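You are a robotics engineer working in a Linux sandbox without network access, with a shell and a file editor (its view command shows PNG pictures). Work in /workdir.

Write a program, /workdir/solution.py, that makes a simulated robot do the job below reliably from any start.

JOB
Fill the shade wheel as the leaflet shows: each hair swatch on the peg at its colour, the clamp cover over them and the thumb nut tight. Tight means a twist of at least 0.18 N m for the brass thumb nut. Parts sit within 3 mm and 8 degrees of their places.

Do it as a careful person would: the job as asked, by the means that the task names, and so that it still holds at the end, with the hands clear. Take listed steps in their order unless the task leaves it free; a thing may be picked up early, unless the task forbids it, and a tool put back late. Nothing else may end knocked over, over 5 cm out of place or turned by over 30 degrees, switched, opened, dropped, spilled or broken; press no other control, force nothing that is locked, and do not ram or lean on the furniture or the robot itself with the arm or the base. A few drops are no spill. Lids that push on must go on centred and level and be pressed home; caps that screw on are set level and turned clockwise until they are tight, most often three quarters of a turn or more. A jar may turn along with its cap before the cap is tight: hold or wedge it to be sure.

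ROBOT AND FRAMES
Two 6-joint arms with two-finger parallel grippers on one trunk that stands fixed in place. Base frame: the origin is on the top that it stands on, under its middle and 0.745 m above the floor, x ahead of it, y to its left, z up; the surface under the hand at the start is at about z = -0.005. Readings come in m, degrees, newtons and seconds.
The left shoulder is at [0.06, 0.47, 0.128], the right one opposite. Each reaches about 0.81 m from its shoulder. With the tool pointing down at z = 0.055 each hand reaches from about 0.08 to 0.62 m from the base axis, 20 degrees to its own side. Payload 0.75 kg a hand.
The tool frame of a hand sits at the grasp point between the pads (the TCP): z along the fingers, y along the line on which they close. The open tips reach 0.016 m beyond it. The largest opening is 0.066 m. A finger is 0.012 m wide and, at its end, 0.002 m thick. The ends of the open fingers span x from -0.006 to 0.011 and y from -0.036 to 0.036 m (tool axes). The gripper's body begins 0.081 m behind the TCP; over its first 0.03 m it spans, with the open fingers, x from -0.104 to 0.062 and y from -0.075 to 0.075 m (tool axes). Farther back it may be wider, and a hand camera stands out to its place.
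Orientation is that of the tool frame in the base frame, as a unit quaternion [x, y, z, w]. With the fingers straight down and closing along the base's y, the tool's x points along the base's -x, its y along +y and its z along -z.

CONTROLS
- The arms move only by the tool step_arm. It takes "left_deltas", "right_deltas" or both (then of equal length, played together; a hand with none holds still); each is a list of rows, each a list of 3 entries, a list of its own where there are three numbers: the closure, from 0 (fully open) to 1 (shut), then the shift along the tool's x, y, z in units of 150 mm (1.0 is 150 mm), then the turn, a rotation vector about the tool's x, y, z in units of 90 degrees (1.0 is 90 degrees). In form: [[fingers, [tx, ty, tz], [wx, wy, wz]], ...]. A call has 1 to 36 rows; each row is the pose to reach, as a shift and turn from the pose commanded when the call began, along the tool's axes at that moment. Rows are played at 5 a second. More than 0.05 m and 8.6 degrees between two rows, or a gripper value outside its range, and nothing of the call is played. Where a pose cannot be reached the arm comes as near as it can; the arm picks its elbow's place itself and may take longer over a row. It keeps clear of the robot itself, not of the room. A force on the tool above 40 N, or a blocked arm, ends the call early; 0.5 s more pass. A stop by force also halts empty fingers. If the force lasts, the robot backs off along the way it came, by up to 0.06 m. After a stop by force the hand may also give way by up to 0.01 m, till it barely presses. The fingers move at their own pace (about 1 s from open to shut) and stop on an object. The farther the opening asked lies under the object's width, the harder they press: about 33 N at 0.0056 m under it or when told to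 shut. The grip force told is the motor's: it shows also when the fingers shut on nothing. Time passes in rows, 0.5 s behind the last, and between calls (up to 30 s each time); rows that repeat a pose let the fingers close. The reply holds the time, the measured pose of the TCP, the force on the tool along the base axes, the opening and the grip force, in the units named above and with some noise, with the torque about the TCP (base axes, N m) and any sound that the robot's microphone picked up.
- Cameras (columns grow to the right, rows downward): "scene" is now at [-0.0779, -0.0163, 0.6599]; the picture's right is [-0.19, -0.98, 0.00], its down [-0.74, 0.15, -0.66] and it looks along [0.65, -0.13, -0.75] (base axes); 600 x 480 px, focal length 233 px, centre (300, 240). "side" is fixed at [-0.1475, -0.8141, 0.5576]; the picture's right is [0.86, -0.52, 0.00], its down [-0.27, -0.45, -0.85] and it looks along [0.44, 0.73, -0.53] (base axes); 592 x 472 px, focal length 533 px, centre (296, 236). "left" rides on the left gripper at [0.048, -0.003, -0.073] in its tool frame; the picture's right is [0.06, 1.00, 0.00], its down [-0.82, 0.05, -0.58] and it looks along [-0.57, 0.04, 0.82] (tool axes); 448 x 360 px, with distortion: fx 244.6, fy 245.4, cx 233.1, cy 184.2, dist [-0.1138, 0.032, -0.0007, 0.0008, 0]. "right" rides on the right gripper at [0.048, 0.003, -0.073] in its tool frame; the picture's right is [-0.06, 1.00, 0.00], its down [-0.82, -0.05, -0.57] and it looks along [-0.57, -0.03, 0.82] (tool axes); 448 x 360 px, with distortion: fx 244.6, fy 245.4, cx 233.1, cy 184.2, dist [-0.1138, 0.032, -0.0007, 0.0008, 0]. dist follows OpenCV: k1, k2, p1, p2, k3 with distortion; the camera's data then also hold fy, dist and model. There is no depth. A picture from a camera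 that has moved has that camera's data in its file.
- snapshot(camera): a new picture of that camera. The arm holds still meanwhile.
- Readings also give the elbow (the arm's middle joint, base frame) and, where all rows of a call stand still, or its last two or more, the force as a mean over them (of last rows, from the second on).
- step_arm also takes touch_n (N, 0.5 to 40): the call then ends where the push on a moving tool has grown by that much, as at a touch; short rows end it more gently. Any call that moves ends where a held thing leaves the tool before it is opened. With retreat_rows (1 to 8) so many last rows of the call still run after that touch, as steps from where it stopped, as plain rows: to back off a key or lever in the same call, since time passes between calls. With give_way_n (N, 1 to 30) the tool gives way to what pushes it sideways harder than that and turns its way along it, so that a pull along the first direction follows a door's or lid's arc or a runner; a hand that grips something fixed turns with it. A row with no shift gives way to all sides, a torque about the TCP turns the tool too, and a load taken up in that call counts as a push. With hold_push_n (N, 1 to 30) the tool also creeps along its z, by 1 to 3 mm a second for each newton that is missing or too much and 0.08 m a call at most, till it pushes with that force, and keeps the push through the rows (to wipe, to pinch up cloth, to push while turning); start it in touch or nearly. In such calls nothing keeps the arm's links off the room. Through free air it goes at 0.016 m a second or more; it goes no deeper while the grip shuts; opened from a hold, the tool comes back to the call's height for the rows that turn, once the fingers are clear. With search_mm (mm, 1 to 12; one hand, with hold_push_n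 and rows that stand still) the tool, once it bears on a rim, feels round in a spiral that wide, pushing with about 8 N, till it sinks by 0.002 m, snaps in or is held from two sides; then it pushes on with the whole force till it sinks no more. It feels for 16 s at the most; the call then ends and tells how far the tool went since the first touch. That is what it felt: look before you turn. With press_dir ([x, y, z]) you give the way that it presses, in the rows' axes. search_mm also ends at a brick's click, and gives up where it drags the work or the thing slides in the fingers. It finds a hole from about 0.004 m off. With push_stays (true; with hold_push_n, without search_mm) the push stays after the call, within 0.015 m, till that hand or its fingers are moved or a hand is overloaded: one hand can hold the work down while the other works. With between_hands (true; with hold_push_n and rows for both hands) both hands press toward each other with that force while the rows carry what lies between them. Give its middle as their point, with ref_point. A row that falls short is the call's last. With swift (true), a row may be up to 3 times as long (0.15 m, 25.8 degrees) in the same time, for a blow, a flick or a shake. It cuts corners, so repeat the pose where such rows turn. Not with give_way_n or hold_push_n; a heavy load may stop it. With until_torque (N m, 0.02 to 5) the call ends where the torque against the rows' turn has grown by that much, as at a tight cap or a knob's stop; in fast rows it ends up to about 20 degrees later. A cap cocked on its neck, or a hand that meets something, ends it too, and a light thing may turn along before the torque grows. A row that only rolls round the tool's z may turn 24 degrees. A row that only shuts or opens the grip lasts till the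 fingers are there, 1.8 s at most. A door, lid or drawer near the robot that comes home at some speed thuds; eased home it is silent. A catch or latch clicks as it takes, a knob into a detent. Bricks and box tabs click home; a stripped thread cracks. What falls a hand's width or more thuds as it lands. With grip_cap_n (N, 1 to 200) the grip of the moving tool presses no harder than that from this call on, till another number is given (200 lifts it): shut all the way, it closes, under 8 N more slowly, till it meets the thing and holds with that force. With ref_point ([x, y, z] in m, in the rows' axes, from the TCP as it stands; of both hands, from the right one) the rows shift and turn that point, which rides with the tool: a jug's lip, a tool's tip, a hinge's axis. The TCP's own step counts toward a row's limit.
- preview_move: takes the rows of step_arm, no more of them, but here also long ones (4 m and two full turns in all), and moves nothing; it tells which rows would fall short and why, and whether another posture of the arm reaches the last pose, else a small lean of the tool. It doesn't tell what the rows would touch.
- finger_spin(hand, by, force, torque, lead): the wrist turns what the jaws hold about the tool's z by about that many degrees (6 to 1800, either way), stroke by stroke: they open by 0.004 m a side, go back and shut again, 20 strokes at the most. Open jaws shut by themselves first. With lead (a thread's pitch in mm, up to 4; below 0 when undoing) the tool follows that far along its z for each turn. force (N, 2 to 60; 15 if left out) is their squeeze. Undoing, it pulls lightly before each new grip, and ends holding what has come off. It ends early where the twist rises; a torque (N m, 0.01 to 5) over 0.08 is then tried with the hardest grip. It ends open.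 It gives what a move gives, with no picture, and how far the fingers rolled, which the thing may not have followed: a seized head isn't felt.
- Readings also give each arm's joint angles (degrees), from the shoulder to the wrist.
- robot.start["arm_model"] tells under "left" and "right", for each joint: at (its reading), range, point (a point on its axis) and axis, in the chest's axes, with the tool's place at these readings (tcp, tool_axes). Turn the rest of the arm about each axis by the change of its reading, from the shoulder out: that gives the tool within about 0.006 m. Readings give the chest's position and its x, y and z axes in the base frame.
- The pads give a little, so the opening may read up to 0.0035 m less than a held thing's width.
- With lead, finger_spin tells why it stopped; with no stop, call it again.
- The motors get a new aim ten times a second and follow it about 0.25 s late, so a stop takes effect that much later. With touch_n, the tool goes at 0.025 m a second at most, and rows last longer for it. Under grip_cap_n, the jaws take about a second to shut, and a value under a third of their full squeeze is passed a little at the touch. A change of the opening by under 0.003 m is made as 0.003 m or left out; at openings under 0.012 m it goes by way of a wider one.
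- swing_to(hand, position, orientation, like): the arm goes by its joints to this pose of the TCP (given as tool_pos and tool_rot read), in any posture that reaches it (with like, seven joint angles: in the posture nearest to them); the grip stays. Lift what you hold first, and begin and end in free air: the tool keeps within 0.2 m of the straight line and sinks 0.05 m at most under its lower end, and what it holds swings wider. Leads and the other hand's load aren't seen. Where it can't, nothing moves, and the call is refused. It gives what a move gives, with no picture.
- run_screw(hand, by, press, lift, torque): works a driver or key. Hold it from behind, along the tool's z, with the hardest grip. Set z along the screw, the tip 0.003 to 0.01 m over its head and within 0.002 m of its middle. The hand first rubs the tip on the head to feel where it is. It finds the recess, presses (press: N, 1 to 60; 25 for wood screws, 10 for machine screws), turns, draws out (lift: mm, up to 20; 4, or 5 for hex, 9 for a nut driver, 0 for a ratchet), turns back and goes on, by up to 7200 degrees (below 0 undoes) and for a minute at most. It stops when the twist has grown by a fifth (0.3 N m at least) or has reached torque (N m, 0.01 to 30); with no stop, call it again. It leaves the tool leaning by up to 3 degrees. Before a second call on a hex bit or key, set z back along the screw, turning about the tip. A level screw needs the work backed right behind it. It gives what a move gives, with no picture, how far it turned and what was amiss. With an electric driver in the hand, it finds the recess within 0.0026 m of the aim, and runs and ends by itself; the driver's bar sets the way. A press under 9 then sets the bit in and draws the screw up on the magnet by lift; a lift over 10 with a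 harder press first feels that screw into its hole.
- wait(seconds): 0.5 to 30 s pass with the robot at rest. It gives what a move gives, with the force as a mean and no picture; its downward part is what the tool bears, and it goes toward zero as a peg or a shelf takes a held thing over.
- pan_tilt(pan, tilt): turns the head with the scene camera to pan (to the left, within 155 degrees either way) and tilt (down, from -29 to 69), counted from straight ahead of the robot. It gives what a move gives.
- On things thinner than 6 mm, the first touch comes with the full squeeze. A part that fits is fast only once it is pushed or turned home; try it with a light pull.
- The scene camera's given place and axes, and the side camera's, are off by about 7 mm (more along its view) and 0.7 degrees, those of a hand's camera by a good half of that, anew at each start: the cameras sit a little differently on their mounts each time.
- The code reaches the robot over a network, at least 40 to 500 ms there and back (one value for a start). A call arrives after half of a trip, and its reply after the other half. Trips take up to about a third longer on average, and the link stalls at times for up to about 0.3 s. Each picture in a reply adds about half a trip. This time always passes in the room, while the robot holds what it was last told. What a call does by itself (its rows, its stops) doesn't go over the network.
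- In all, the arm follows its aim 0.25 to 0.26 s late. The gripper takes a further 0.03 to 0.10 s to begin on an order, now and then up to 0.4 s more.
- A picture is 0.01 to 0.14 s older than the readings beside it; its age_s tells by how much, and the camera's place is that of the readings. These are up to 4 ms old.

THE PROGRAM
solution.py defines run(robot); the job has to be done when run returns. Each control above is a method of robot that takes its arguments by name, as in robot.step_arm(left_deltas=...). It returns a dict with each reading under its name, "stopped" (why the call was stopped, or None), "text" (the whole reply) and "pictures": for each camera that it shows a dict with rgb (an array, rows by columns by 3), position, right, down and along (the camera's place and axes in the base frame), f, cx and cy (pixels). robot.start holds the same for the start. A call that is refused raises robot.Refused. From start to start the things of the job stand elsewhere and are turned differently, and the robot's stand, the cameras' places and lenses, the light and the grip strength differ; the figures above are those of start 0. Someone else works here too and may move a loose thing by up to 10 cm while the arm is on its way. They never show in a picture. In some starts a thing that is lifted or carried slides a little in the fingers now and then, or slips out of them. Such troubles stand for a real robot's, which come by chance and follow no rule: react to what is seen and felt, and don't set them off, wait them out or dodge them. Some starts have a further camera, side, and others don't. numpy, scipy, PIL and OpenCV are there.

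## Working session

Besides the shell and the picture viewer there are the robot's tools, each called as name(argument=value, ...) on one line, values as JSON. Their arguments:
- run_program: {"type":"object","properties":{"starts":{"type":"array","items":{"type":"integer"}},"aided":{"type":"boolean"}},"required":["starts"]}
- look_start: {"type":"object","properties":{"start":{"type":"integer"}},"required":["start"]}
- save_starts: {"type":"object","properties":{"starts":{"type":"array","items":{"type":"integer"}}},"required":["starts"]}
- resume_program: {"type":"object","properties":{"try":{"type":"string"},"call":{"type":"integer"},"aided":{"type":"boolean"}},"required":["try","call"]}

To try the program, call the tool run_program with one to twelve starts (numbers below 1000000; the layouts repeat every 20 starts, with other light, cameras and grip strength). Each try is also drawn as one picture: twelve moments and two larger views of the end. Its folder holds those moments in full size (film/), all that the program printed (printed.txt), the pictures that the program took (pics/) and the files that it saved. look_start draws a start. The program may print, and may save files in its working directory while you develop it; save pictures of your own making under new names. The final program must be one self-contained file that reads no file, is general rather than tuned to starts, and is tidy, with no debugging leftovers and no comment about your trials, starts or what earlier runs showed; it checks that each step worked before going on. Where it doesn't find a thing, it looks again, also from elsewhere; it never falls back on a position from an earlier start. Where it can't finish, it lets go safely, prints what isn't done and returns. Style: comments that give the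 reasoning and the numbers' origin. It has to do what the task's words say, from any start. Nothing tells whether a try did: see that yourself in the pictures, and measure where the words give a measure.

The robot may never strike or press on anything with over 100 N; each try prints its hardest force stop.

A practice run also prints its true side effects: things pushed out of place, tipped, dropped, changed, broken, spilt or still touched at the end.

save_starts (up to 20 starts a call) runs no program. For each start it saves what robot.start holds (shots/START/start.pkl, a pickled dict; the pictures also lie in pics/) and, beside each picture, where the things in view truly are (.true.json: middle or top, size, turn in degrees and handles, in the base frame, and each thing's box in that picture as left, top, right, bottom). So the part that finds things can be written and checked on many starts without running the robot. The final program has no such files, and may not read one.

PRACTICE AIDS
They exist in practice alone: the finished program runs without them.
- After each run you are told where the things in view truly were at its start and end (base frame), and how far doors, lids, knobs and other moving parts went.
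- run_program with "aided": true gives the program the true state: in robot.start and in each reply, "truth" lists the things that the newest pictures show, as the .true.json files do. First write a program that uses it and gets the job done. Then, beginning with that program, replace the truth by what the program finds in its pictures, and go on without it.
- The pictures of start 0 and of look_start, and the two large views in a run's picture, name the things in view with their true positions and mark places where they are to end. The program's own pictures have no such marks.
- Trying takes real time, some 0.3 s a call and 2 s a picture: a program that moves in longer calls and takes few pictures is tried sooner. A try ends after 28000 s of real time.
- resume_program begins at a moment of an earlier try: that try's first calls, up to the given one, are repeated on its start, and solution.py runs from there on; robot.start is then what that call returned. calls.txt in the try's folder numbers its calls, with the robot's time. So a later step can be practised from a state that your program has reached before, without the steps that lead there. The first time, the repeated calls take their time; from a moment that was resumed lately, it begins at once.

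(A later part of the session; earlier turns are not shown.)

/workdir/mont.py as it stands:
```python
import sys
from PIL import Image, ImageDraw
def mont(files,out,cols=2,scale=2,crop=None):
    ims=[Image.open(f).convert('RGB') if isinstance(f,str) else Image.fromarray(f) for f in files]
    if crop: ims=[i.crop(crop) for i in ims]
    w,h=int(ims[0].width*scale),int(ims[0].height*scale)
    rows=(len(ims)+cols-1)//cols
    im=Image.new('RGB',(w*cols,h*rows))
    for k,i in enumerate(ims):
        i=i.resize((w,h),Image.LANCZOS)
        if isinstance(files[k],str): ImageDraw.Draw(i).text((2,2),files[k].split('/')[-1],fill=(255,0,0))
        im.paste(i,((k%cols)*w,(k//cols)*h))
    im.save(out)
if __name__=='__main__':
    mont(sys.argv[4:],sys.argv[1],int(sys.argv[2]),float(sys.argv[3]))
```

```bash
cd /workdir && cat src/f_cell.py src/g_parts.py src/y_debug.py ed.py
```

```text
# ------------------------------------------------------------------ the work place, calibrated

# Corners of the gripper's body in the tool frame: bracket, camera, finger rail and motor.
BODY = np.array([(x, side * y, z) for side in (1, -1) for x, y, z in (
    (-112, 25, -85), (-115, 25, -135), (-70, 25, -81), (62, 25, -75), (30, 35, -48), (-25, 35, -48),
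    (35, 76, -81), (-35, 76, -81), (35, 35, -220), (-35, 35, -220))] + [(62, 0, -75)], float)
TRAVEL_HEIGHT = 145.0   # of the tool above the table: a held part passes 40 mm over the stud


class Cell:
    """Both arms, the wheel and the leaflet: where they are, and how to get about among them."""

    def __init__(self, robot):
        self.robot = robot
        self.arms = [Arm(robot, hand) for hand in ("left", "right")]
        self.wheel = self.leaflet = None
        self.head_error = np.eye(4)     # the shift that puts the head camera's view right

    @property
    def table(self):
        return self.wheel[2, 3] - DISC_HEIGHT

    def clearance(self, tools):
        """The least distance of the gripper's body from the things around, for stacked poses."""
        body = BODY @ np.swapaxes(tools[..., :3, :3], -1, -2) + tools[..., None, :3, 3]
        x, y, z = np.moveaxis(moved(inv(self.wheel), body), -1, 0)
        behind, across, up = np.moveaxis(moved(inv(self.leaflet), body), -1, 0)
        return np.min([
            z + DISC_HEIGHT - 22,                                   # parts on their boards
            np.maximum(np.hypot(x, y) - 125, z - 8),                # swatches on the wheel
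            np.maximum(np.hypot(x, y) - 20, z - STUD_HEIGHT),
            np.max([-behind, abs(across) - 220, up - 297], 0),
            norm(body[..., :2], axis=-1) - 45], 0).min(-1)          # the trunk

    def cost(self, arm, tools, margin=12.0):
        """How awkward poses are for that arm; inf where it can't or mustn't go."""
        gap = self.clearance(tools) - margin
        return arm.strain(tools) + np.where(gap < 0, np.inf, (np.maximum(15 - gap, 0) / 10) ** 2)

    def rise(self, arm):
        """Go up to the height for travel, straight up at first to clear pins and neighbours."""
        tool = arm.tool()
        if tool[2, 3] < self.table + TRAVEL_HEIGHT - 15:
            top = arm.raised(tool, self.table + TRAVEL_HEIGHT)
            if norm((top - tool)[:2, 3]) > 1:
                arm.slide(arm.raised(tool, tool[2, 3] + 20))
            arm.slide(top)

    def travel(self, arm, goal):
        """Swing to a pose in free air, by way of a higher and nearer one if that keeps clearer."""
        other = self.arms[arm is self.arms[0]]
        self.park(other)
        self.cross(arm, goal)

    def cross(self, arm, goal):
        self.rise(arm)
        start, end = arm.inverse(arm.tool()), arm.inverse(goal)
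        middle, routes = arm.forward((start + end) / 2), [[end]]
        for back, up in ((0, 40), (40, 40), (60, 90), (100, 120)):
            via = arm.raised(shift(-back) @ middle, middle[2, 3] + up)
            if np.isfinite(arm.strain(via)):
                routes.append([arm.inverse(via), end])

        def gap(route):
            path = arm.forward(np.linspace([start] + route[:-1], route, 20))
            return min(self.clearance(path).min(), path[..., 2, 3].min() - self.table - 100)
        enough = min(30, gap([start]) - 3, self.clearance(goal) - 3)
        for joints in max(routes, key=lambda route: min(gap(route), enough)):
            arm.swing(joints)

    @staticmethod
    def parking(arm):
        """Straight ahead of its shoulder, where the other arm never comes."""
        return shift(280, arm.shoulder[1], 220) @ DOWN

    def park(self, arm):
        if norm(arm.tool()[:3, 3] - self.parking(arm)[:3, 3]) > 70:
            self.cross(arm, self.parking(arm))

    def viewpoints(self, arm, point, distance, slants):
        """Tool poses that show a point in the picture's upper half, clear of the fingers."""
        sight = turn("y", 17 * DEG) @ shift(*-arm.mount[:3, 3])
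        return np.array([
            shift(*point) @ turn("z", side) @ turn("y", slant * DEG) @ shift(z=distance)
            @ turn("z", roll - side) @ DOWN @ sight
            for slant in slants for side in np.arange(0, 360, 45 if slant else 360) * DEG
            for roll in np.arange(0, 360, 20) * DEG])

    def look_at(self, arm, point, distance, margin=20.0, square=False):
        """Take a picture of a point, from as straight above and as near at hand as may be."""
        tools = self.viewpoints(arm, point, distance, (0, 15, 30, 45))
        slant = np.arccos(unit((tools @ arm.mount)[:, :3, 3] - point)[:, 2])
        way = norm(arm.inverse(tools) - arm.inverse(arm.tool()), axis=1)
        if square:
            way = 4 * abs(heading(tools @ DOWN))
        costs = self.cost(arm, tools, margin) + (slant / (25 * DEG)) ** 2 + 0.5 * way
        costs[tools[:, 2, 3] < self.table + TRAVEL_HEIGHT - 15] = np.inf
        if not np.isfinite(costs.min()):
            raise Setback(f"the {arm.hand} hand can't look there")
        self.rise(arm)
        if 0 < arm.closure < 1:     # empty fingers go out of the view
            arm.grip(FULL_OPENING)
        self.travel(arm, tools[costs.argmin()])
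        return arm.look()

    def overview(self):
        picture = Picture(self.robot.snapshot(camera="scene")["pictures"]["scene"])
        picture.camera = self.head_error @ picture.camera
        return picture

    def find_fixtures(self):
        """Find the wheel and the leaflet roughly with the head camera, the arms out of its view."""
        for arm in self.arms:
            arm.swing(arm.inverse(shift(z=40) @ self.parking(arm)))
        for direction in (None, (0, 55), (-20, 50), (20, 50)):
            if direction:
                self.robot.pan_tilt(pan=direction[0], tilt=direction[1])
            picture = self.overview()
            self.wheel, wheel_match = spot_wheel(picture, DISC_HEIGHT - 5)
            self.leaflet, leaflet_match = spot_leaflet(picture, -5)
            note("fixtures", vector_of(self.wheel), wheel_match, self.leaflet[:3, 3], leaflet_match)
            if wheel_match > 0.45 and leaflet_match > 0.5:
                return
        raise Setback("the wheel and its leaflet weren't found")

    def sight_wheel(self, picture):
        """Fit the empty wheel in a picture whose camera may still be some degrees off."""
        guess = spot_wheel(picture, self.wheel[2, 3])[0]
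        eye, fits = picture.camera[:3, 3], []
        for depth in (0, -12, 12, -24, 24):
            fit = Fit(wheel_shape(), [picture], shift(*depth * unit(guess[:3, 3] - eye)) @ guess,
                      (3, 3, 5, 3 * DEG, 3 * DEG, 2 * DEG))
            fits.append(Fit(fit.shape, [picture], fit.pose, (2, 2, 3, 2 * DEG, 2 * DEG, DEG)))
            if fits[-1].support > 0.8:
                break
        return max(fits, key=lambda fit: fit.count)

    def calibrate(self):
        """Look at the wheel from six very different postures of each arm and adjust the models."""
        sights, rough = [], self.wheel
        for arm in self.arms:
            picture, used = self.look_at(arm, self.wheel[:3, 3], 250, margin=45), []
            for _ in range(12):
                used.append(picture.joints)
                fit = self.sight_wheel(picture)
                note("sight", arm.hand, fit.support, fit.count, vector_of(inv(self.wheel) @ fit.pose) / U)
                show("cal", picture, fit)
                if fit.support > 0.65 and fit.count > 120:
                    sights.append(Sight(arm, picture, fit))
                    misfit = self.adjust(sights)
                own = [sight for sight in sights if sight.arm is arm]
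                if len(own) >= 6:
                    break
                tools = self.viewpoints(arm, self.wheel[:3, 3], 215, (0, 20, 35))
                tools = tools[(self.cost(arm, tools, 35) < 3.5)
                              & (tools[:, 2, 3] > self.table + TRAVEL_HEIGHT)]
                # The roll has three times the other joints' range here, so it counts a third.
                apart = (arm.inverse(tools)[:, None] - used) / (1, 1, 1, 1, 1, 3)
                self.travel(arm, tools[norm(apart, axis=2).min(1).argmax()])
                picture = arm.look()
            if len(own) < 6 or misfit > 3:
                raise Setback(f"the {arm.hand} arm couldn't be calibrated on the wheel")
            arm.tint = np.median([sight.grey / sight.grey.mean() for sight in own], 0)
        self.head_error = shift(*(self.wheel - rough)[:3, 3])
        self.leaflet = self.head_error @ self.leaflet

    def adjust(self, sights):
        """Solve for the wheel's pose, the joint offsets and the mounts; gives the misfit in sigmas."""
        told = {arm: arm.told_mount() for arm in self.arms}

        def misses(unknowns):
            self.wheel = shift(*unknowns[:3]) @ turn("z", unknowns[3])
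            rows = []
            for arm, (offsets, error) in zip(self.arms, unknowns[4:].reshape(2, 2, 6)):
                arm.offsets, arm.mount = offsets.copy(), told[arm] @ pose(error)
                rows += [offsets / JOINT_SPREAD, error / MOUNT_SPREAD]
            return np.concatenate(rows + [sight.misses(self.wheel) for sight in sights])

        first = [self.wheel[:3, 3], [heading(self.wheel)]]
        for arm in self.arms:
            first += [arm.offsets, vector_of(inv(told[arm]) @ arm.mount)]
        best = least_squares(misses, np.concatenate(first), x_scale="jac", loss="soft_l1",
                             f_scale=3, ftol=1e-4, max_nfev=15).x
        return np.sqrt(np.mean(misses(best) ** 2))


class Sight:
    """What one calibration picture tells: the wheel and the fingers as its camera saw them."""
    FLOOR = np.array([0.2, 0.2, 0.2, 0.07 * DEG, 0.07 * DEG, 0.07 * DEG])   # the arm model's own error

    def __init__(self, arm, picture, wheel):
        self.arm, self.joints = arm, picture.joints
        self.wheel = inv(picture.camera) @ wheel.pose
        stripe = moved(wheel.pose @ SLOTS[list(COLOURS).index("grey")], np.outer(range(60, 85, 3), X))
        self.grey = np.median(sample(picture.rgb, picture.pixels(stripe)), 0) + 1
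        picture.hidden[:] = 0
        fingers = Fit(fingers_shape(FULL_OPENING), [picture], np.eye(4), MOUNT_SPREAD, arm.mount)
        self.fingers = inv(arm.mount) @ fingers.pose
        self.wheel_weight = self.weight(wheel.information, self.FLOOR)
        # All pictures of an arm share the error of the fingers' outline, so each counts less.
        self.finger_weight = self.weight(fingers.information, 3 * self.FLOOR) * (fingers.support > 0.7)

    @staticmethod
    def weight(information, floor):
        covariance = inv(information + 1e-6 * np.eye(6)) + np.diag(floor ** 2)
        return inv(np.linalg.cholesky(covariance))

    def misses(self, wheel):
        camera = self.arm.forward(self.joints + self.arm.offsets) @ self.arm.mount
        return np.r_[self.wheel_weight @ vector_of(inv(wheel) @ camera @ self.wheel),
                     self.finger_weight @ vector_of(self.arm.mount @ self.fingers)]


# --------------------------------------------------------------------------------- the parts

def grasp_at(x, z, lean, backward=False):
    """The tool's pose on a part, the fingertips' lowest corner at height z.

    The camera is on the side of -x, unless `backward`. Leaning about the line on which the fingers
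    close moves the wrist by up to 10 cm, which is what brings far slots within reach.
    """
    return (shift(x, 0, z + 5 * abs(np.sin(lean * DEG))) @ turn("z", np.pi * backward)
            @ turn("y", lean * DEG) @ DOWN @ shift(*-TIP))


class Part:
    """A part to be fitted. The kinds below give, in the part's frame:

    middle   the middle of its top outline        width    its size between the fingers
    grasps   the ways to hold it                  dislike  a cost for each of them
    turns    the turns that leave it the same     entry    how far above its seat it meets the pin
    """
    turns = turn("z", np.arange(0, 360, 15) * DEG)
    search_yaws = np.zeros(1)

    def __init__(self, name, seat):
        self.name, self.seat = name, seat   # the seat is in the wheel's frame
        self.seated = False

    @staticmethod
    def colours_at(picture, place, points):
        """The picture's colours at points of the part, darkest first; black if none shows."""
        pixels = picture.pixels(moved(place, points))
        colours = sample(picture.rgb, pixels)[picture.shows(pixels)] / picture.tint
        return colours[np.argsort(colours.sum(1))] if len(colours) > 3 else np.ones((4, 3))


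class Swatch(Part):
    shape, middle, width, entry = swatch_shape(), np.array([40.0, 0, 6]), 12.0, PEG_HEIGHT
    seated_shape = shape
    turns = np.eye(4)[None]
    search_yaws = np.arange(0, 360, 4) * DEG
    # Held by the tab's outer end, the fingers stay 3 mm clear of the wheel's guide blocks. The
    # camera sees the hole best from its own side and nearly upright.
    WAYS = list(itertools.product(range(-20, 31, 5), (False, True)))
    grasps = np.array([grasp_at(28.5, 1.3, *way) for way in WAYS])
    dislike = np.array([((lean - 5) / 18) ** 2 + 5 * backward for lean, backward in WAYS])

    def __init__(self, index, colour):
        super().__init__(colour + " swatch", SLOTS[index] @ shift(PEG_CIRCLE))
        self.colour = np.array(COLOURS[colour])

    def mismatch(self, picture, place):
        """The squared misfit of the hair's colour, at the best mix of shade and gloss.

        Its darker flanks are used, as its back glares. The white tab gauges the light.
        """
        hair = self.colours_at(picture, place, [(x, y * min(x, 65) / 34, 7)
                                                for x in range(42, 82, 4) for y in range(-4, 5)])
        tab = np.median(self.colours_at(picture, place, [(x, 0, 8) for x in range(6, 31, 2)]))
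        hair = hair[len(hair) // 7:len(hair) * 4 // 9].mean(0) * 255 / max(tab, 1)
        shade, gloss = np.mgrid[-4:3:0.2, -1:4:0.2].reshape(2, -1, 1)     # in usual spreads
        model = 0.87 * np.exp(0.22 * shade) * (self.colour + 20 * (1 + gloss))
        misses = np.hstack([(model - hair) / (0.035 * hair.max() + 1), shade, gloss])
        return np.sum(misses ** 2, 1).min() if tab > 120 else np.inf


class Cover(Part):
    shape, middle, width, entry = cover_shape(), np.array([0, 0, 3.0]), 32.0, STUD_HEIGHT - COVER_SEAT
    seated_shape = seated_cover_shape()
    LEANS = np.arange(0, 31, 5)
    grasps = np.array([grasp_at(0, 6, lean) for lean in LEANS])
    dislike = ((LEANS - 15) / 15) ** 2

    def mismatch(self, picture, place):
        colour = np.median(self.colours_at(picture, place, circle(32, 3, 24)), 0)
        return 0 if colour.max() < 215 and np.ptp(colour) < 40 else np.inf      # it is grey


class Nut(Part):
    shape, middle, width, entry = nut_shape(), np.array([0, 0, 12.0]), 32.0, STUD_HEIGHT - NUT_START
    seated_shape = shape
    LEANS = np.arange(0, 21, 5)
    grasps = np.array([grasp_at(0, 3, lean) for lean in LEANS])
    dislike = (LEANS / 12) ** 2

    def __init__(self, name, seat):
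        super().__init__(name, seat)
        self.free = (NUT_START - NUT_SEAT) / PITCH * 360 * DEG      # left to turn until it bears
        self.twists = [0.0, 0.0]                                    # as read after each step, N m

    def tight(self):
        """0.18 N m are asked for; up to 0.06 are the joint's friction, and readings scatter by 0.03."""
        return min(self.twists[-2:]) >= 0.3

    def mismatch(self, picture, place):
        """Brass shows on the top or, when that glares, on the knurled side."""
        points = np.vstack([circle(10, 16, 12), circle(15, 8, 24)])
        red, _, blue = self.colours_at(picture, place, points).T
        return 0 if np.mean(red > 1.9 * blue + 10) > 0.15 else np.inf

# ---- development hooks
import pickle, os, time
U = np.array([1, 1, 1, DEG, DEG, DEG])
np.set_printoptions(precision=2, suppress=True, linewidth=200, floatmode='fixed')
DBG = dict(n=0, t=0, k=0, out='.', draw=1)
def note(*a):
    s = ' '.join('%.2f' % x if isinstance(x, (float, np.floating)) else str(x) for x in a)
    with open(DBG['out'] + '/notes.txt', 'a') as f: f.write('[%d %.0fs] %s\n' % (DBG['n'], DBG['t'], s))
def drawn(picture, *fits, k=3):
    im = cv2.resize(picture.rgb.astype(np.uint8), None, fx=k, fy=k, interpolation=cv2.INTER_CUBIC)
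    for fit, col in zip(fits, [(0, 200, 0), (255, 0, 255), (0, 0, 255)] * 9):
        tc = [t for p, t in fit.views if p is picture]
        for uv in visible_edges(picture, fit.shape, (tc[0] if tc else inv(picture.camera)) @ fit.pose)[0]:
            cv2.circle(im, tuple(np.round(((uv + .5) * k - .5) * 8).astype(int)), 12, col, -1, cv2.LINE_AA, 3)
    return im
def show(name, picture, *fits):
    if DBG.get('draw'):
        os.makedirs(DBG['out'] + '/dbg', exist_ok=True)
        cv2.imwrite(DBG['out'] + '/dbg/%04d_%s.jpg' % (DBG['n'], name), drawn(picture, *fits)[..., ::-1])
class Logged:
    def __init__(s, robot):
        s.r = robot; s.start = robot.start; s.Refused = robot.Refused; s.f = open('log.pkl', 'wb'); s.truth = {}
        pickle.dump(('start', {}, dict(robot.start)), s.f); s.t(robot.start)
    def t(s, r):
        for t in r.get('truth') or []: s.truth[t['name']] = t
    def __getattr__(s, name):
        def call(**k):
            try: r = getattr(s.r, name)(**k)
            except s.Refused as e:
                pickle.dump((name, k, str(e)), s.f); note('REFUSED', name, e); raise
            DBG['n'] += 1; DBG['t'] = r.get('time_s', DBG['t']); s.t(r)
            pickle.dump((name, k, dict(r)), s.f); s.f.flush()
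            return r
        return call
def save_state(j):
    L = j.load
    pickle.dump(dict(arms=[{k: v for k, v in a.__dict__.items() if k not in ('robot', 'reading')} | dict(reading={k: v for k, v in dict(a.reading).items() if k != 'pictures'}) for a in j.arms], seated=[p.seated for p in j.parts], sight=[s.__dict__ for s in j.sightings],
        load=L and (j.arms.index(L.arm), j.parts.index(L.part), L.held, L.origin), n=DBG['n'],
        rest={k: v for k, v in j.__dict__.items() if k not in ('robot', 'arms', 'parts', 'sightings', 'load')}), open(DBG['out'] + '/state%d.pkl' % DBG['n'], 'wb'))
def load_state(j, f):
    d = pickle.loads(f) if isinstance(f, bytes) else pickle.load(open(f, 'rb')); j.__dict__.update(d['rest']); DBG['n'] = d['n']
    for a, s in zip(j.arms, d['arms']): a.__dict__.update(s)
    for p, s in zip(j.parts, d['seated']): p.seated = s
    j.sightings = [Sighting(**s) for s in d['sight']]; L = d['load']
    j.load = L and Load(j.arms[L[0]], j.parts[L[1]], L[2], L[3])
DBG['hook'] = lambda j: None
def sub(f,a,b,cnt=1):
    s=open(f).read(); assert a in s,(f,a); open(f,'w').write(s.replace(a,b,cnt))
def cut(f,a,b,new):
    s=open(f).read(); i=s.index(a); k=s.index(b,i) if b else len(s); open(f,'w').write(s[:i]+new+s[k:])
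A,B,C,D,E,F,G,H=['src/'+n+'.py' for n in 'a_geometry b_shapes c_vision d_find e_arm f_cell g_parts h_job'.split()]
```

```bash
cd /workdir && cat src/h_job.py
```

```text
# ----------------------------------------------------------------------------------- the job

MISMATCH_LIMIT = 30.0   # a swatch scores up to about 15 for its own colour
ROLL_END = 163 * DEG    # the wrist rolls 175 degrees either way
# The tool on the stud's axis, its fingertips 4.5 mm above the cover: that suits the nut all the way.
NUT_HOLD = shift(z=NUT_SEAT + 4.5 + TIP[2]) @ DOWN


def spread(along, up, tilt, yaw):
    """How far a pose may be off, in mm and degrees."""
    return np.array([along, along, up, tilt * DEG, tilt * DEG, yaw * DEG])


class Sighting:
    """Something that lies about, how ill it matches each part, and how well it was seen."""

    def __init__(self, place, mismatches, quality=np.inf):
        self.place, self.mismatches, self.quality = place, mismatches, quality


class Load:
    """A part in the fingers: its pose in the tool frame, and where it was taken from."""

    def __init__(self, arm, part, held, origin):
        self.arm, self.part, self.held, self.origin = arm, part, held, origin

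    def gripped(self):
        return self.arm.holds(self.part.width)

    def place(self):
        return self.arm.tool() @ self.held

    def look(self):
        """Take a picture and measure in it how the part sits in the fingers."""
        picture, arm = self.arm.look(), self.arm
        # The fingers fix it sideways; in their plane it may have slid, usually not at all.
        still, slid = (Fit(self.part.shape, [picture], self.held,
                           (slide, 0.7, slide, DEG, 2 * slide * DEG, DEG), arm.mount) for slide in (0.8, 4))
        fit = slid if slid.count > still.count + 2 else still
        note("held", vector_of(inv(self.held) @ fit.pose) / U, fit.support, still.count, slid.count, arm.opening())
        show("held", picture, fit)
        if fit.support < 0.5 or not self.gripped():
            raise Setback("it isn't in the fingers as it should be")
        self.held = fit.pose
        return picture


class Job(Cell):
    def __init__(self, robot):
        super().__init__(robot)
        self.parts = [Swatch(*entry) for entry in enumerate(COLOURS)]
        self.parts += [Cover("clamp cover", shift(z=COVER_SEAT)), Nut("thumb nut", shift(z=NUT_START))]
        self.sightings = []
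        self.lost_at = None     # where the part in work was last known to be
        self.sweep = 0          # counts the views of the sweep over the table
        self.load = None

    def loose_parts(self):
        return [part for part in self.parts if not part.seated]

    def nearest_arm(self):
        return min(self.arms, key=lambda arm: norm((arm.tool() - self.wheel)[:3, 3]))

    # Looking.

    def see_wheel(self, picture, part=None, place=None):
        """The wheel's pose as this picture shows it behind a part, with this posture's own error."""
        shape, hidden = wheel_shape(), picture.hidden.copy()
        for other in self.parts:
            if other.seated and other is not part:
                shape.include(other.shape, other.seat, play=0.3)    # each has play on its pin
        for solid in part.shape.solids if part else []:
            picture.hide(picture.hull(moved(inv(picture.camera) @ place, solid)))
        close = spread(1.5, 1, 0.2, 0.7)
        fits = [Fit(shape, [picture], self.wheel, close)]
        if fits[0].support < 0.7:       # it may have been pushed, or moved by someone
            filled = sum(other.seated for other in self.parts[:12])
            for guess in (self.wheel, spot_wheel(picture, self.wheel[2, 3], filled)[0]):
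                guess = Fit(shape, [picture], guess, spread(4, 1, 0.2, 3)).pose
                fits.append(Fit(shape, [picture], levelled(guess), close))
        fit = max(fits, key=lambda fit: fit.count)
        note("wheel", vector_of(inv(self.wheel) @ fit.pose) / U, [round(f.support, 2) for f in fits], fit.count)
        show("wheel", picture, fit)
        picture.hidden = hidden
        if fit.support < 0.6 or fit.count < 40:
            raise WheelLost("the wheel isn't where it was")
        self.wheel = shift(*fit.pose[:2, 3], self.wheel[2, 3]) @ turn("z", heading(fit.pose))
        return fit.pose

    def find_wheel(self, arm):
        for distance in (280, 330, 240):
            with suppress(WheelLost):
                return self.see_wheel(self.look_at(arm, self.wheel[:3, 3], distance))
        raise Setback("the wheel wasn't found again")

    def spot_parts(self, picture, anywhere):
        """Note the loose parts that the picture shows. They lie flat, 0 to 13 mm above the table,
        unless one has fallen: that may lie `anywhere`, aslant or on the wheel."""
        picture.hide(picture.hull(moved(inv(picture.camera) @ self.leaflet, [
            (0, y, z) for y in np.linspace(-220, 220, 9) for z in (10, 150, 300)])))
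        disc = picture.hull(moved(inv(picture.camera) @ self.wheel, circle(95, 0, 24)))
        for kind, on_wheel in itertools.product((Swatch, Cover, Nut), {False, anywhere}):
            if all(part.seated for part in self.parts if isinstance(part, kind)):
                continue
            height = self.table + (DISC_HEIGHT + 5 if on_wheel else 8)
            for guess in spot_outlines(picture, kind.shape, kind.middle, height, kind.search_yaws):
                middle = picture.pixels(moved(guess, kind.middle))
                if (cv2.pointPolygonTest(disc, middle, False) > 0) != on_wheel:
                    continue
                flat = fit = Fit(kind.shape, [picture], guess, spread(2, 5, 0.5, 2))
                if anywhere and 0.45 < flat.support <= 0.7:
                    fit = Fit(kind.shape, [picture], guess, spread(3, 6, 6, 3))
                if fit.support > 0.7 and fit.count >= 22:
                    self.record(picture, kind, fit.pose, flat.count * flat.support)

    def record(self, picture, kind, place, edges):
        def same(other):
            """Do they lie on one line of sight? Depth is what a picture tells least well."""
            own, others = (moved(at, kind.middle) - picture.camera[:3, 3] for at in (place, other))
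            return norm(np.cross(unit(own), others)) < 10

        mismatches = np.array([part.mismatch(picture, place) if isinstance(part, kind) else np.inf
                               for part in self.parts])
        quality = edges / norm(place[:3, 3] - picture.camera[:3, 3])
        likely = [part for part, miss in zip(self.parts, mismatches) if miss < mismatches.min() + 3]
        if (mismatches.min() < MISMATCH_LIMIT
                and not any(part.seated and same(self.wheel @ part.seat) for part in likely)
                and not any(same(old.place) and old.quality > quality for old in self.sightings)):
            note("sighting", kind.__name__, vector_of(place) / U, [(self.parts[i].name[:6], round(float(mismatches[i]), 1)) for i in np.argsort(mismatches)[:2]], quality)
            self.sightings = [old for old in self.sightings if not same(old.place)]
            self.sightings.append(Sighting(place, mismatches, quality))

    def identify(self, part, sure=True):
        """The part's sighting, if any. All are matched to the loose parts at once, because grey,
        white and black differ only by lightness; to be `sure`, such rivals must have been seen too."""
        loose = [index for index, other in enumerate(self.parts) if not other.seated]
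        costs = np.reshape([sighting.mismatches[loose] for sighting in self.sightings], (-1, len(loose)))
        rows = {column: row for row, column in zip(*linear_sum_assignment(np.minimum(costs, MISMATCH_LIMIT)))
                if costs[row, column] < MISMATCH_LIMIT}
        own = loose.index(self.parts.index(part))
        if own not in rows:
            return None
        rivals = np.flatnonzero(costs[rows[own]] < costs[rows[own], own] + 6)
        return self.sightings[rows[own]] if not sure or set(rivals) <= set(rows) else None

    def find(self, part):
        """Look where the part was lost, then sweep the table round the wheel, until it is seen."""
        sweep = [(x, side * y) for x, y in ((20, 310), (100, 380), (-90, 400), (-140, 110), (130, 110))
                 for side in (-1, 1)]
        clues = [] if self.lost_at is None else [self.lost_at[:2] + (x, 0) for x in (0, 90, -90)]
        for view in range(len(clues) + len(sweep)):
            if self.identify(part):
                break
            if view < len(clues):
                point = np.r_[clues[view], self.table]
            else:
                point = np.r_[self.wheel[:2, 3] + sweep[self.sweep % len(sweep)], self.table]
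                self.sweep += 1
            arm = min(self.arms, key=lambda arm: norm(point - arm.shoulder))
            with suppress(Setback):
                picture = self.look_at(arm, point, 310, square=True)
                self.spot_parts(picture, anywhere=bool(clues) or view > 3)
        sighting = self.identify(part, sure=False)
        if not sighting:
            raise Setback("it wasn't found")
        return sighting

    def lies_seated(self, picture, part):
        """Does the picture show the part on its pin, well within the task's 3 mm and 8 degrees?"""
        goal = self.see_wheel(picture, part, self.wheel @ part.seat) @ part.seat
        fit = Fit(part.seated_shape, [picture], goal, spread(0.5, 3, 2, 2))
        off = inv(goal) @ fit.pose
        show("seated", picture, fit)
        note("SEATED", part.name, vector_of(off) / U, fit.support, fit.count)
        hole, middle = moved(off, [(0, 0, 0), part.middle * X])
        return (fit.support > 0.55 and norm(hole[:2]) < 2 and hole[2] < 5 and abs(middle[2]) < 3
                and norm(vector_of(off)[3:]) < 6.5 * DEG)

    def confirm(self, parts):
        """Look, from elsewhere if need be, whether these parts are seated, and note it."""
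        arm, doubtful = self.nearest_arm(), list(parts)
        for distance in (None, 170, 210, 250):
            with suppress(Setback):
                middle = moved(self.wheel @ doubtful[0].seat, doubtful[0].middle)
                picture = self.look_at(arm, middle, distance) if distance else arm.look()
                doubtful = [part for part in doubtful if not self.lies_seated(picture, part)]
            if not doubtful:
                break
        for part in parts:
            part.seated = part not in doubtful

    # Planning.

    def grasp_costs(self, arm, part, places, grasps):
        """The cost of grasps at places, for each of the part's like turns (last axis)."""
        tools = places[..., None, :, :] @ part.turns @ grasps[..., None, :, :]
        above = shift(z=part.entry + 12) @ tools
        return np.maximum(self.cost(arm, tools, 8), self.cost(arm, above))

    def plan(self, part, place, detour):
        """The arm and grasp for taking the part, and a place on the table if it has to be taken
        anew from there. `detour` is how much easier that must be to be worth it."""
        taking, putting = (np.array([self.grasp_costs(arm, part, at, part.grasps).min(1) for arm in self.arms])
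                           + part.dislike / 2 for at in (place, self.wheel @ part.seat))
        note("plan", part.name, (taking + putting).min(), taking.min(), putting.min())
        if not np.isfinite(taking.min() + putting.min()):
            raise Setback("it or its seat is out of reach")

        def best(costs):
            which, grasp = np.unravel_index(costs.argmin(), costs.shape)
            note("  grasp", self.arms[which].hand, part.WAYS[grasp] if isinstance(part, Swatch) else grasp)
            return self.arms[which], part.grasps[grasp]
        if (taking + putting).min() <= taking.min() + putting.min() + detour:
            return *best(taking + putting), None
        return *best(taking), self.meeting_place(part, [best(taking), best(putting)])

    def meeting_place(self, part, holds):
        """A pose on the bare table that suits both of the given arms and grasps."""
        for arm in self.arms:
            self.park(arm)
        points = spot_bare_table(self.overview(), self.table, 65)   # half a swatch and 18 mm
        points = points[norm(points[:, :2] - self.wheel[:2, 3], axis=1) > 180]
        places = np.reshape([shift(*point) @ turn("z", yaw) @ shift(-part.middle[0]) for point in points
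                             for yaw in part.search_yaws[::6]], (-1, 4, 4))
        # Near the trunk and in the middle, the arms are as they were when calibrated.
        costs = norm(places[:, :2, 3] - (200, 0), axis=1) / 200
        for arm, grasp in holds:
            costs += self.grasp_costs(arm, part, places, grasp).min(1)
        if not np.isfinite(costs).any():
            raise Setback("there is no room to hand it over")
        note("meeting", vector_of(places[costs.argmin()]) / U, costs.min(), len(points))
        return places[costs.argmin()]

    def best_turn(self, arm, part, place, grasp):
        way = norm(arm.inverse(place @ part.turns @ grasp) - arm.inverse(arm.tool()), axis=1)
        return part.turns[np.argmin(self.grasp_costs(arm, part, place, grasp) + 0.2 * way)]

    # Handling.

    def hover(self, arm, goal, height):
        """Come down to that height over a pose, the last 30 mm or more in a straight line."""
        self.travel(arm, arm.raised(shift(z=height + 30) @ goal, self.table + TRAVEL_HEIGHT))
        arm.slide(arm.raised(goal, goal[2, 3] + height))

    @staticmethod
    def approach(arm, point, target, tolerance, tries):
        """Bring a point of the tool over a target and down to it; gives what is still missing.

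        The tool isn't turned, as small turns are followed in jerks.
        """
        miss = target - moved(arm.tool(), point)
        for _ in range(tries):
            arm.slide(shift(*miss) @ arm.tool(), pace=6)
            miss = target - moved(arm.tool(), point)
            note("   at", target[2], miss, np.array(arm.reading[arm.hand + "_contact_force"]), norm(arm.wrist(arm.told())))
            if norm(miss[:2]) < tolerance and miss[2] > -1.2:
                break
        return miss

    @staticmethod
    def relocate(part, pictures, place):
        """Measure a sighted part from close by; two pictures also tell its height well."""
        flat = Fit(part.shape, pictures, levelled(place), spread(3, 6, 0.3, 2))
        aslant = Fit(part.shape, pictures, place, spread(3, 6, 6, 2))
        fit = aslant if aslant.count > 1.08 * flat.count + 2 else flat
        note("relocate", vector_of(inv(place) @ fit.pose) / U, fit.support, flat.count, aslant.count, part.mismatch(pictures[-1], fit.pose), fit.pose[2, 3])
        show("part", pictures[-1], fit)
        if fit.support < 0.6 or (isinstance(part, Swatch)
                                 and part.mismatch(pictures[-1], fit.pose) > MISMATCH_LIMIT):
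            raise Setback("it isn't where it was")
        return fit.pose

    def take(self, arm, part, sighting, grasp):
        self.sightings.remove(sighting)
        self.lost_at = moved(sighting.place, part.middle)
        place = sighting.place @ self.best_turn(arm, part, sighting.place, grasp)
        arm.closure = 1 - (part.width + 22) / FULL_OPENING
        self.hover(arm, place @ grasp, 50)
        pictures = [arm.look()]
        if isinstance(part, Nut):   # only its hole is sharp, so its height is triangulated
            aside = -np.copysign(80 * DEG, arm.joints()[5])
            arm.roll(aside)
            pictures.append(arm.look())
            arm.roll(-aside)
        place = self.relocate(part, pictures, place)
        arm.slide(shift(z=16) @ place @ grasp)
        place = self.relocate(part, pictures + [arm.look()], place)
        miss = self.approach(arm, TIP, moved(place @ grasp, TIP), 1.3, 3)
        if miss[2] < -3:
            raise Setback("the fingers didn't get down beside it")
        arm.grip(0)
        held = inv(arm.tool()) @ place
        held[1, 3] = 0      # the fingers centre it
        load = Load(arm, part, held, place)
        load.look()
        self.load = load
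        self.rise(arm)

    def release(self):
        load, self.load = self.load, None
        self.lost_at = moved(load.place(), load.part.middle)
        load.arm.grip(load.part.width + 14)
        load.arm.slide(load.arm.raised(load.arm.tool(), load.arm.tool()[2, 3] + 45))

    def lay(self, place):
        """Set the held part down on something flat."""
        load, arm, part = self.load, self.load.arm, self.load.part
        place = place @ self.best_turn(arm, part, place, inv(load.held))
        self.hover(arm, place @ inv(load.held), 14)
        with suppress(Setback):
            load.look()
        self.approach(arm, moved(load.held, part.middle), moved(place, part.middle) - 0.5 * Z, 4, 1)
        self.release()
        self.sightings.append(Sighting(place, np.where(np.equal(self.parts, part), 0, np.inf)))

    def observe(self, seat):
        """Measure the held part and the wheel in one picture; gives the seat's pose."""
        picture = self.load.look()
        return self.see_wheel(picture, self.load.part, self.load.place()) @ seat

    def thread(self):
        """Bring the held part over its pin and onto it; gives the seat's pose."""
        load, arm, part = self.load, self.load.arm, self.load.part
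        goal = None
        for _ in range(7):
            try:
                if goal is None:
                    seat = part.seat @ self.best_turn(arm, part, self.wheel @ part.seat, inv(load.held))
                    self.hover(arm, self.wheel @ seat @ inv(load.held), STUD_HEIGHT + 10 - seat[2, 3])
                goal = self.observe(seat)
                if norm((goal - load.place())[:2, 3]) > 15:     # the wheel has been moved
                    goal = None
                    continue
                arm.slide(shift(z=part.entry + 8) @ goal @ inv(load.held))
                goal = self.observe(seat)
                miss = self.approach(arm, load.held[:3, 3], goal[:3, 3] + (part.entry + 2.5) * Z, 0.6, 5)
                if norm(miss[:2]) < 1.2:
                    miss = self.approach(arm, load.held[:3, 3], goal[:3, 3] + (part.entry - 3.5) * Z, 1.0, 2)
                    goal = self.observe(seat)
                    off = (inv(goal) @ load.place())[:3, 3]
                    note("THREAD", vector_of(inv(goal) @ load.place()) / U)
                    if norm(off[:2]) < 1.7 and off[2] < part.entry - 1.5:
                        return goal
                arm.slide(shift(z=10) @ arm.tool())
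            except WheelLost:
                self.find_wheel(arm)
                goal = None
        raise Setback("it doesn't go onto its pin")

    def put(self):
        """Set the held part into its seat and let go."""
        load, goal = self.load, self.thread()
        self.approach(load.arm, load.held[:3, 3], goal[:3, 3] + 0.5 * Z, 1.0, 1)
        self.release()
        self.confirm([load.part])
        if not load.part.seated:
            raise Setback("it didn't come to lie in its place")
        self.lost_at = None

    def recover(self):
        """Free the hands after a setback; a part that is still held goes back where it came from."""
        if self.load:
            self.lost_at = self.load.arm.tool()[:3, 3]
            with suppress(Setback):
                self.load.arm.grip(0)
                if self.load.gripped():
                    self.lay(self.load.origin)
            self.load = None
        for arm in self.arms:
            with suppress(Setback):
                if arm.closure == 1:
                    arm.grip(min(arm.opening() + 16, FULL_OPENING))
                self.rise(arm)

    def fit(self, part):
        """Find a part and seat it, beginning anew after each setback."""
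        for attempt in range(8):
            try:
                sighting = self.find(part)
                arm, grasp, meeting = self.plan(part, sighting.place, 4 if attempt < 2 else 1)
                self.take(arm, part, sighting, grasp)
                if meeting is None:
                    return self.put()
                self.lay(meeting)
            except Setback as setback:
                print(f"{part.name}: {setback}")
                note("SETBACK", part.name, setback)
                self.recover()
        raise Setback(f"the {part.name} couldn't be fitted")

    # Tightening.

    def grip_nut(self, arm, nut):
        """Roll the open fingers back for a full stroke, centre them on the nut and shut them."""
        if arm.closure:
            arm.grip(FULL_OPENING)
        for _ in range(4):
            if norm((arm.tool() - self.wheel)[:2, 3]) > 5:
                upright = self.best_turn(arm, nut, self.wheel, NUT_HOLD) @ NUT_HOLD
                self.hover(arm, self.wheel @ upright, 20)
            target = moved(self.see_wheel(arm.look(), nut, self.wheel @ nut.seat), NUT_HOLD[:3, 3])
            if norm((target - arm.tool()[:3, 3])[:2]) > 5:
                continue
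            arm.roll(-ROLL_END - arm.joints()[5])
            # Off the stud's axis, the turning hand would drag the wheel about; height matters less.
            miss = target - arm.tool()[:3, 3]
            if norm(miss * (1, 1, 0.5)) > 1.1:
                arm.slide(shift(*miss) @ levelled(arm.tool() @ DOWN) @ DOWN)
                miss = self.approach(arm, np.zeros(3), target, 0.8, 3)
            if norm(miss * (1, 1, 0.6)) < 1.8:
                return arm.grip(0)
        raise Setback("the fingers didn't get round it")

    def stroke(self, arm, nut):
        """Turn the nut as far as the wrist goes or until it is tight, in ever smaller steps."""
        while arm.holds(nut.width):
            start = arm.joints()[5]
            if nut.tight() or start > ROLL_END - 4 * DEG:
                return
            # Once it bears, the twist grows by about 0.005 N m a degree.
            step = 4 * DEG if max(nut.twists[-2:]) > 0.15 else max(nut.free - 120 * DEG, 18 * DEG)
            try:
                arm.roll(min(step, ROLL_END - start), **dict(until_torque=0.15) if step > 20 * DEG else {})
            except Stopped as stop:
                note("STOP roll", stop)
                nut.free = 0.0
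                arm.grip(0)
            nut.free -= arm.joints()[5] - start
            nut.twists.append(arm.twist())
        raise Setback("it isn't between the fingers")

    def tighten(self):
        """Screw the nut down with the arm whose shoulder is nearer."""
        nut = self.parts[-1]
        nut.seat = shift(z=NUT_SEAT)
        for _ in range(14):     # it takes seven strokes
            arm = min(self.arms, key=lambda arm: norm(self.wheel[:3, 3] - arm.shoulder)
                      + 10 * (arm is not self.nearest_arm()))
            try:
                self.grip_nut(arm, nut)
                self.stroke(arm, nut)
                arm.grip(FULL_OPENING)
            except Setback as setback:
                print(f"{nut.name}: {setback}")
                note("SETBACK", nut.name, setback)
                self.recover()
                self.find_wheel(arm)
            if nut.tight():
                note("twists", nut.free / DEG, np.array(nut.twists))
                self.rise(arm)
                return self.confirm([nut])

    # The whole job.

    def assemble(self):
        self.find_fixtures()
        self.calibrate()
        save_state(self)
        *swatches, cover, nut = self.parts
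        for _ in range(3):      # all are looked at once more before the cover hides their pegs
            for swatch in swatches:
                if not swatch.seated:
                    self.fit(swatch)
                    save_state(self)
            self.look_at(self.nearest_arm(), self.wheel[:3, 3], 230)
            self.confirm(swatches)
            if all(swatch.seated for swatch in swatches):
                break
        else:
            raise Setback("the swatches don't stay on their pegs")
        self.fit(cover)
        save_state(self)
        self.fit(nut)
        save_state(self)
        self.tighten()

    def withdraw(self):
        """Set down what is still held, take the hands away and tell how far the job got."""
        if self.leaflet is not None:
            self.recover()
            for arm in self.arms:
                with suppress(Setback):
                    self.park(arm)
        undone = [f"the {part.name} isn't in its place" for part in self.loose_parts()]
        undone += [] if self.parts[-1].tight() else ["the thumb nut isn't tight"]
        print("Not done: " + "; ".join(undone) if undone else "Done: the wheel is filled and clamped tight.")


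def run(robot):
    robot = Logged(robot)
    job = Job(robot)
    try:
        job.assemble()
    except Setback as setback:
        print(f"Giving up: {setback}")
    finally:
        job.withdraw()
```

```bash
cd /workdir && cat lib.py hv2.py | head -120; ls shots/0 shots/0/pics; python3 - <<'E'
import json,glob
f=sorted(glob.glob('/workdir/shots/0/**/*scene*.true.json',recursive=True))[0]
d=json.load(open(f)); print(type(d)); 
for t in (d if isinstance(d,list) else d.get('things',d)): print(str(t)[:200])
E
```

```text
import glob
for f in sorted(glob.glob('/workdir/src/[a-y]_*.py')): exec(compile(open(f).read(),f,'exec'))
from mont import mont
def readlog(d):
    o=[]
    with open(d+'/log.pkl','rb') as f:
        while True:
            try:o.append(pickle.load(f))
            except EOFError:return o
def unp(d):
    p=Picture.__new__(Picture);p.__dict__.update(d);p.rgb=p.rgb.astype(np.float32);return p
def crop(p,fits,c,half=110,k=3):
    im=drawn(p,*fits,k=k);uv=np.clip(c,half,np.array([448,360])-half).astype(int)
    return im[(uv[1]-half)*k:(uv[1]+half)*k,(uv[0]-half)*k:(uv[0]+half)*k]
class R: pass
def states(run): return sorted(glob.glob(run+'/state*.pkl'),key=lambda s:int(s.split('state')[-1][:-4]))
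def replay(run,want=None):
    """yields (call, job, arm, picture) with the last saved state before the call"""
    L=readlog(run);r=R();r.start=L[0][2];r.Refused=KeyError
    res=r.start['time_s']>1
    if res: r.start=pickle.load(open('shots/0/start.pkl','rb'))
    j=Job(r);sts=states(run);load_state(j,sts[0]);n0=int(open(run+'/calls.txt').read().split('\n')[-2].split()[0])-len(L)+1 if res else 0;last=L[0][2];DBG['out']='/tmp'
    for i,(n,k,rep) in enumerate(L,n0):
        if run+'/state%d.pkl'%(i-1) in sts: load_state(j,run+'/state%d.pkl'%(i-1))
        if isinstance(rep,str): continue
        if n!='snapshot': last=rep;continue
        if k['camera'] not in('left','right') or (want and i not in want): continue
        a=j.arms[k['camera']=='right'];a.reading=last;r.snapshot=lambda camera:rep
        yield i,j,a,a.look()
DBG['draw']=0
from lib import *
ims=[]
for run,calls,lean in(('runs/020_start36',(254,260,294),-10),('runs/019_start25',(48,),-20)):
    for i,j,a,p in replay(run,calls):
        g=inv(grasp_at(28.5,1.3,lean))@shift(28.5-.2)@turn('y',.5*DEG)@shift(-28.5)
        f=Fit(Swatch.shape,[p],g,(.01,.7,.01,DEG,.01*DEG,DEG),a.mount)
        uv=p.project(moved(inv(a.mount)@f.pose,(12,0,4))).astype(int);k=5
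        im=drawn(p,f,k=k);ims.append(im[(uv[1]-65)*k:(uv[1]+85)*k,(uv[0]-30)*k:(uv[0]+30)*k])
cv2.imwrite('/tmp/a.png',np.hstack(ims)[...,::-1])
shots/0:
pics
start.pkl

shots/0/pics:
000_left.json
000_left.png
000_left.true.json
000_right.json
000_right.png
000_right.true.json
000_scene.json
000_scene.png
000_scene.true.json
000_side.json
000_side.png
000_side.true.json
<class 'dict'>
{'name': 'shade wheel stand', 'centre': [0.273, -0.068, 0.034], 'size': [0.184, 0.184, 0.078], 'yaw': 86.0, 'tilt': 0, 'foot_top_z': [-0.005, 0.073], 'box': [263, 264, 323, 318]}
{'name': 'red hair swatch', 'centre': [0.265, -0.307, 0.012], 'size': [0.094, 0.02, 0.008], 'yaw': -7.0, 'tilt': 0, 'foot_top_z': [0.008, 0.016], 'box': [360, 270, 371, 296]}
{'name': 'orange hair swatch', 'centre': [0.247, -0.456, 0.012], 'size': [0.094, 0.02, 0.008], 'yaw': -7.0, 'tilt': 0, 'foot_top_z': [0.008, 0.016], 'box': [403, 267, 418, 293]}
{'name': 'yellow hair swatch', 'centre': [0.29, 0.218, 0.012], 'size': [0.094, 0.02, 0.008], 'yaw': -4.0, 'tilt': 0, 'foot_top_z': [0.008, 0.016], 'box': [194, 289, 204, 319]}
{'name': 'green hair swatch', 'centre': [0.242, -0.506, 0.012], 'size': [0.094, 0.02, 0.008], 'yaw': -7.0, 'tilt': 0, 'foot_top_z': [0.008, 0.016], 'box': [417, 267, 433, 292]}
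{'name': 'teal hair swatch', 'centre': [0.3, 0.368, 0.012], 'size': [0.094, 0.02, 0.008], 'yaw': -4.0, 'tilt': 0, 'foot_top_z': [0.008, 0.016], 'box': [140, 295, 154, 325]}
{'name': 'blue hair swatch', 'centre': [0.284, 0.119, 0.012], 'size': [0.094, 0.02, 0.008], 'yaw': -4.0, 'tilt': 0, 'foot_top_z': [0.008, 0.016], 'box': [229, 286, 236, 315]}
{'name': 'purple hair swatch', 'centre': [0.259, -0.357, 0.012], 'size': [0.094, 0.02, 0.008], 'yaw': -7.0, 'tilt': 0, 'foot_top_z': [0.008, 0.016], 'box': [374, 269, 387, 295]}
{'name': 'pink hair swatch', 'centre': [0.293, 0.268, 0.012], 'size': [0.094, 0.02, 0.008], 'yaw': -4.0, 'tilt': 0, 'foot_top_z': [0.008, 0.016], 'box': [176, 291, 188, 321]}
{'name': 'white hair swatch', 'centre': [0.27, -0.258, 0.012], 'size': [0.094, 0.02, 0.008], 'yaw': -7.0, 'tilt': 0, 'foot_top_z': [0.008, 0.016], 'box': [345, 271, 356, 297]}
{'name': 'grey hair swatch', 'centre': [0.253, -0.407, 0.012], 'size': [0.094, 0.02, 0.008], 'yaw': -7.0, 'tilt': 0, 'foot_top_z': [0.008, 0.016], 'box': [389, 268, 402, 294]}
{'name': 'brown hair swatch', 'centre': [0.296, 0.318, 0.012], 'size': [0.094, 0.02, 0.008], 'yaw': -4.0, 'tilt': 0, 'foot_top_z': [0.008, 0.016], 'box': [158, 293, 171, 323]}
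{'name': 'black hair swatch', 'centre': [0.287, 0.168, 0.012], 'size': [0.094, 0.02, 0.008], 'yaw': -4.0, 'tilt': 0, 'foot_top_z': [0.008, 0.016], 'box': [212, 288, 220, 317]}
{'name': 'clamp cover', 'centre': [0.407, 0.176, 0.009], 'size': [0.086, 0.086, 0.016], 'yaw': -94.0, 'tilt': 0, 'foot_top_z': [0.001, 0.017], 'box': [203, 261, 229, 282]}
{'name': 'brass thumb nut', 'centre': [0.381, -0.336, 0.009], 'size': [0.032, 0.032, 0.016], 'yaw': -97.0, 'tilt': 0, 'foot_top_z': [0.001, 0.017], 'box': [356, 249, 366, 258]}
{'name': 'cream parts board', 'centre': [0.345, 0.24, 0.001], 'size': [0.29, 0.224, 0.013], 'yaw': -94.0, 'tilt': 0, 'foot_top_z': [-0.005, 0.008], 'box': [137, 259, 242, 331]}
```

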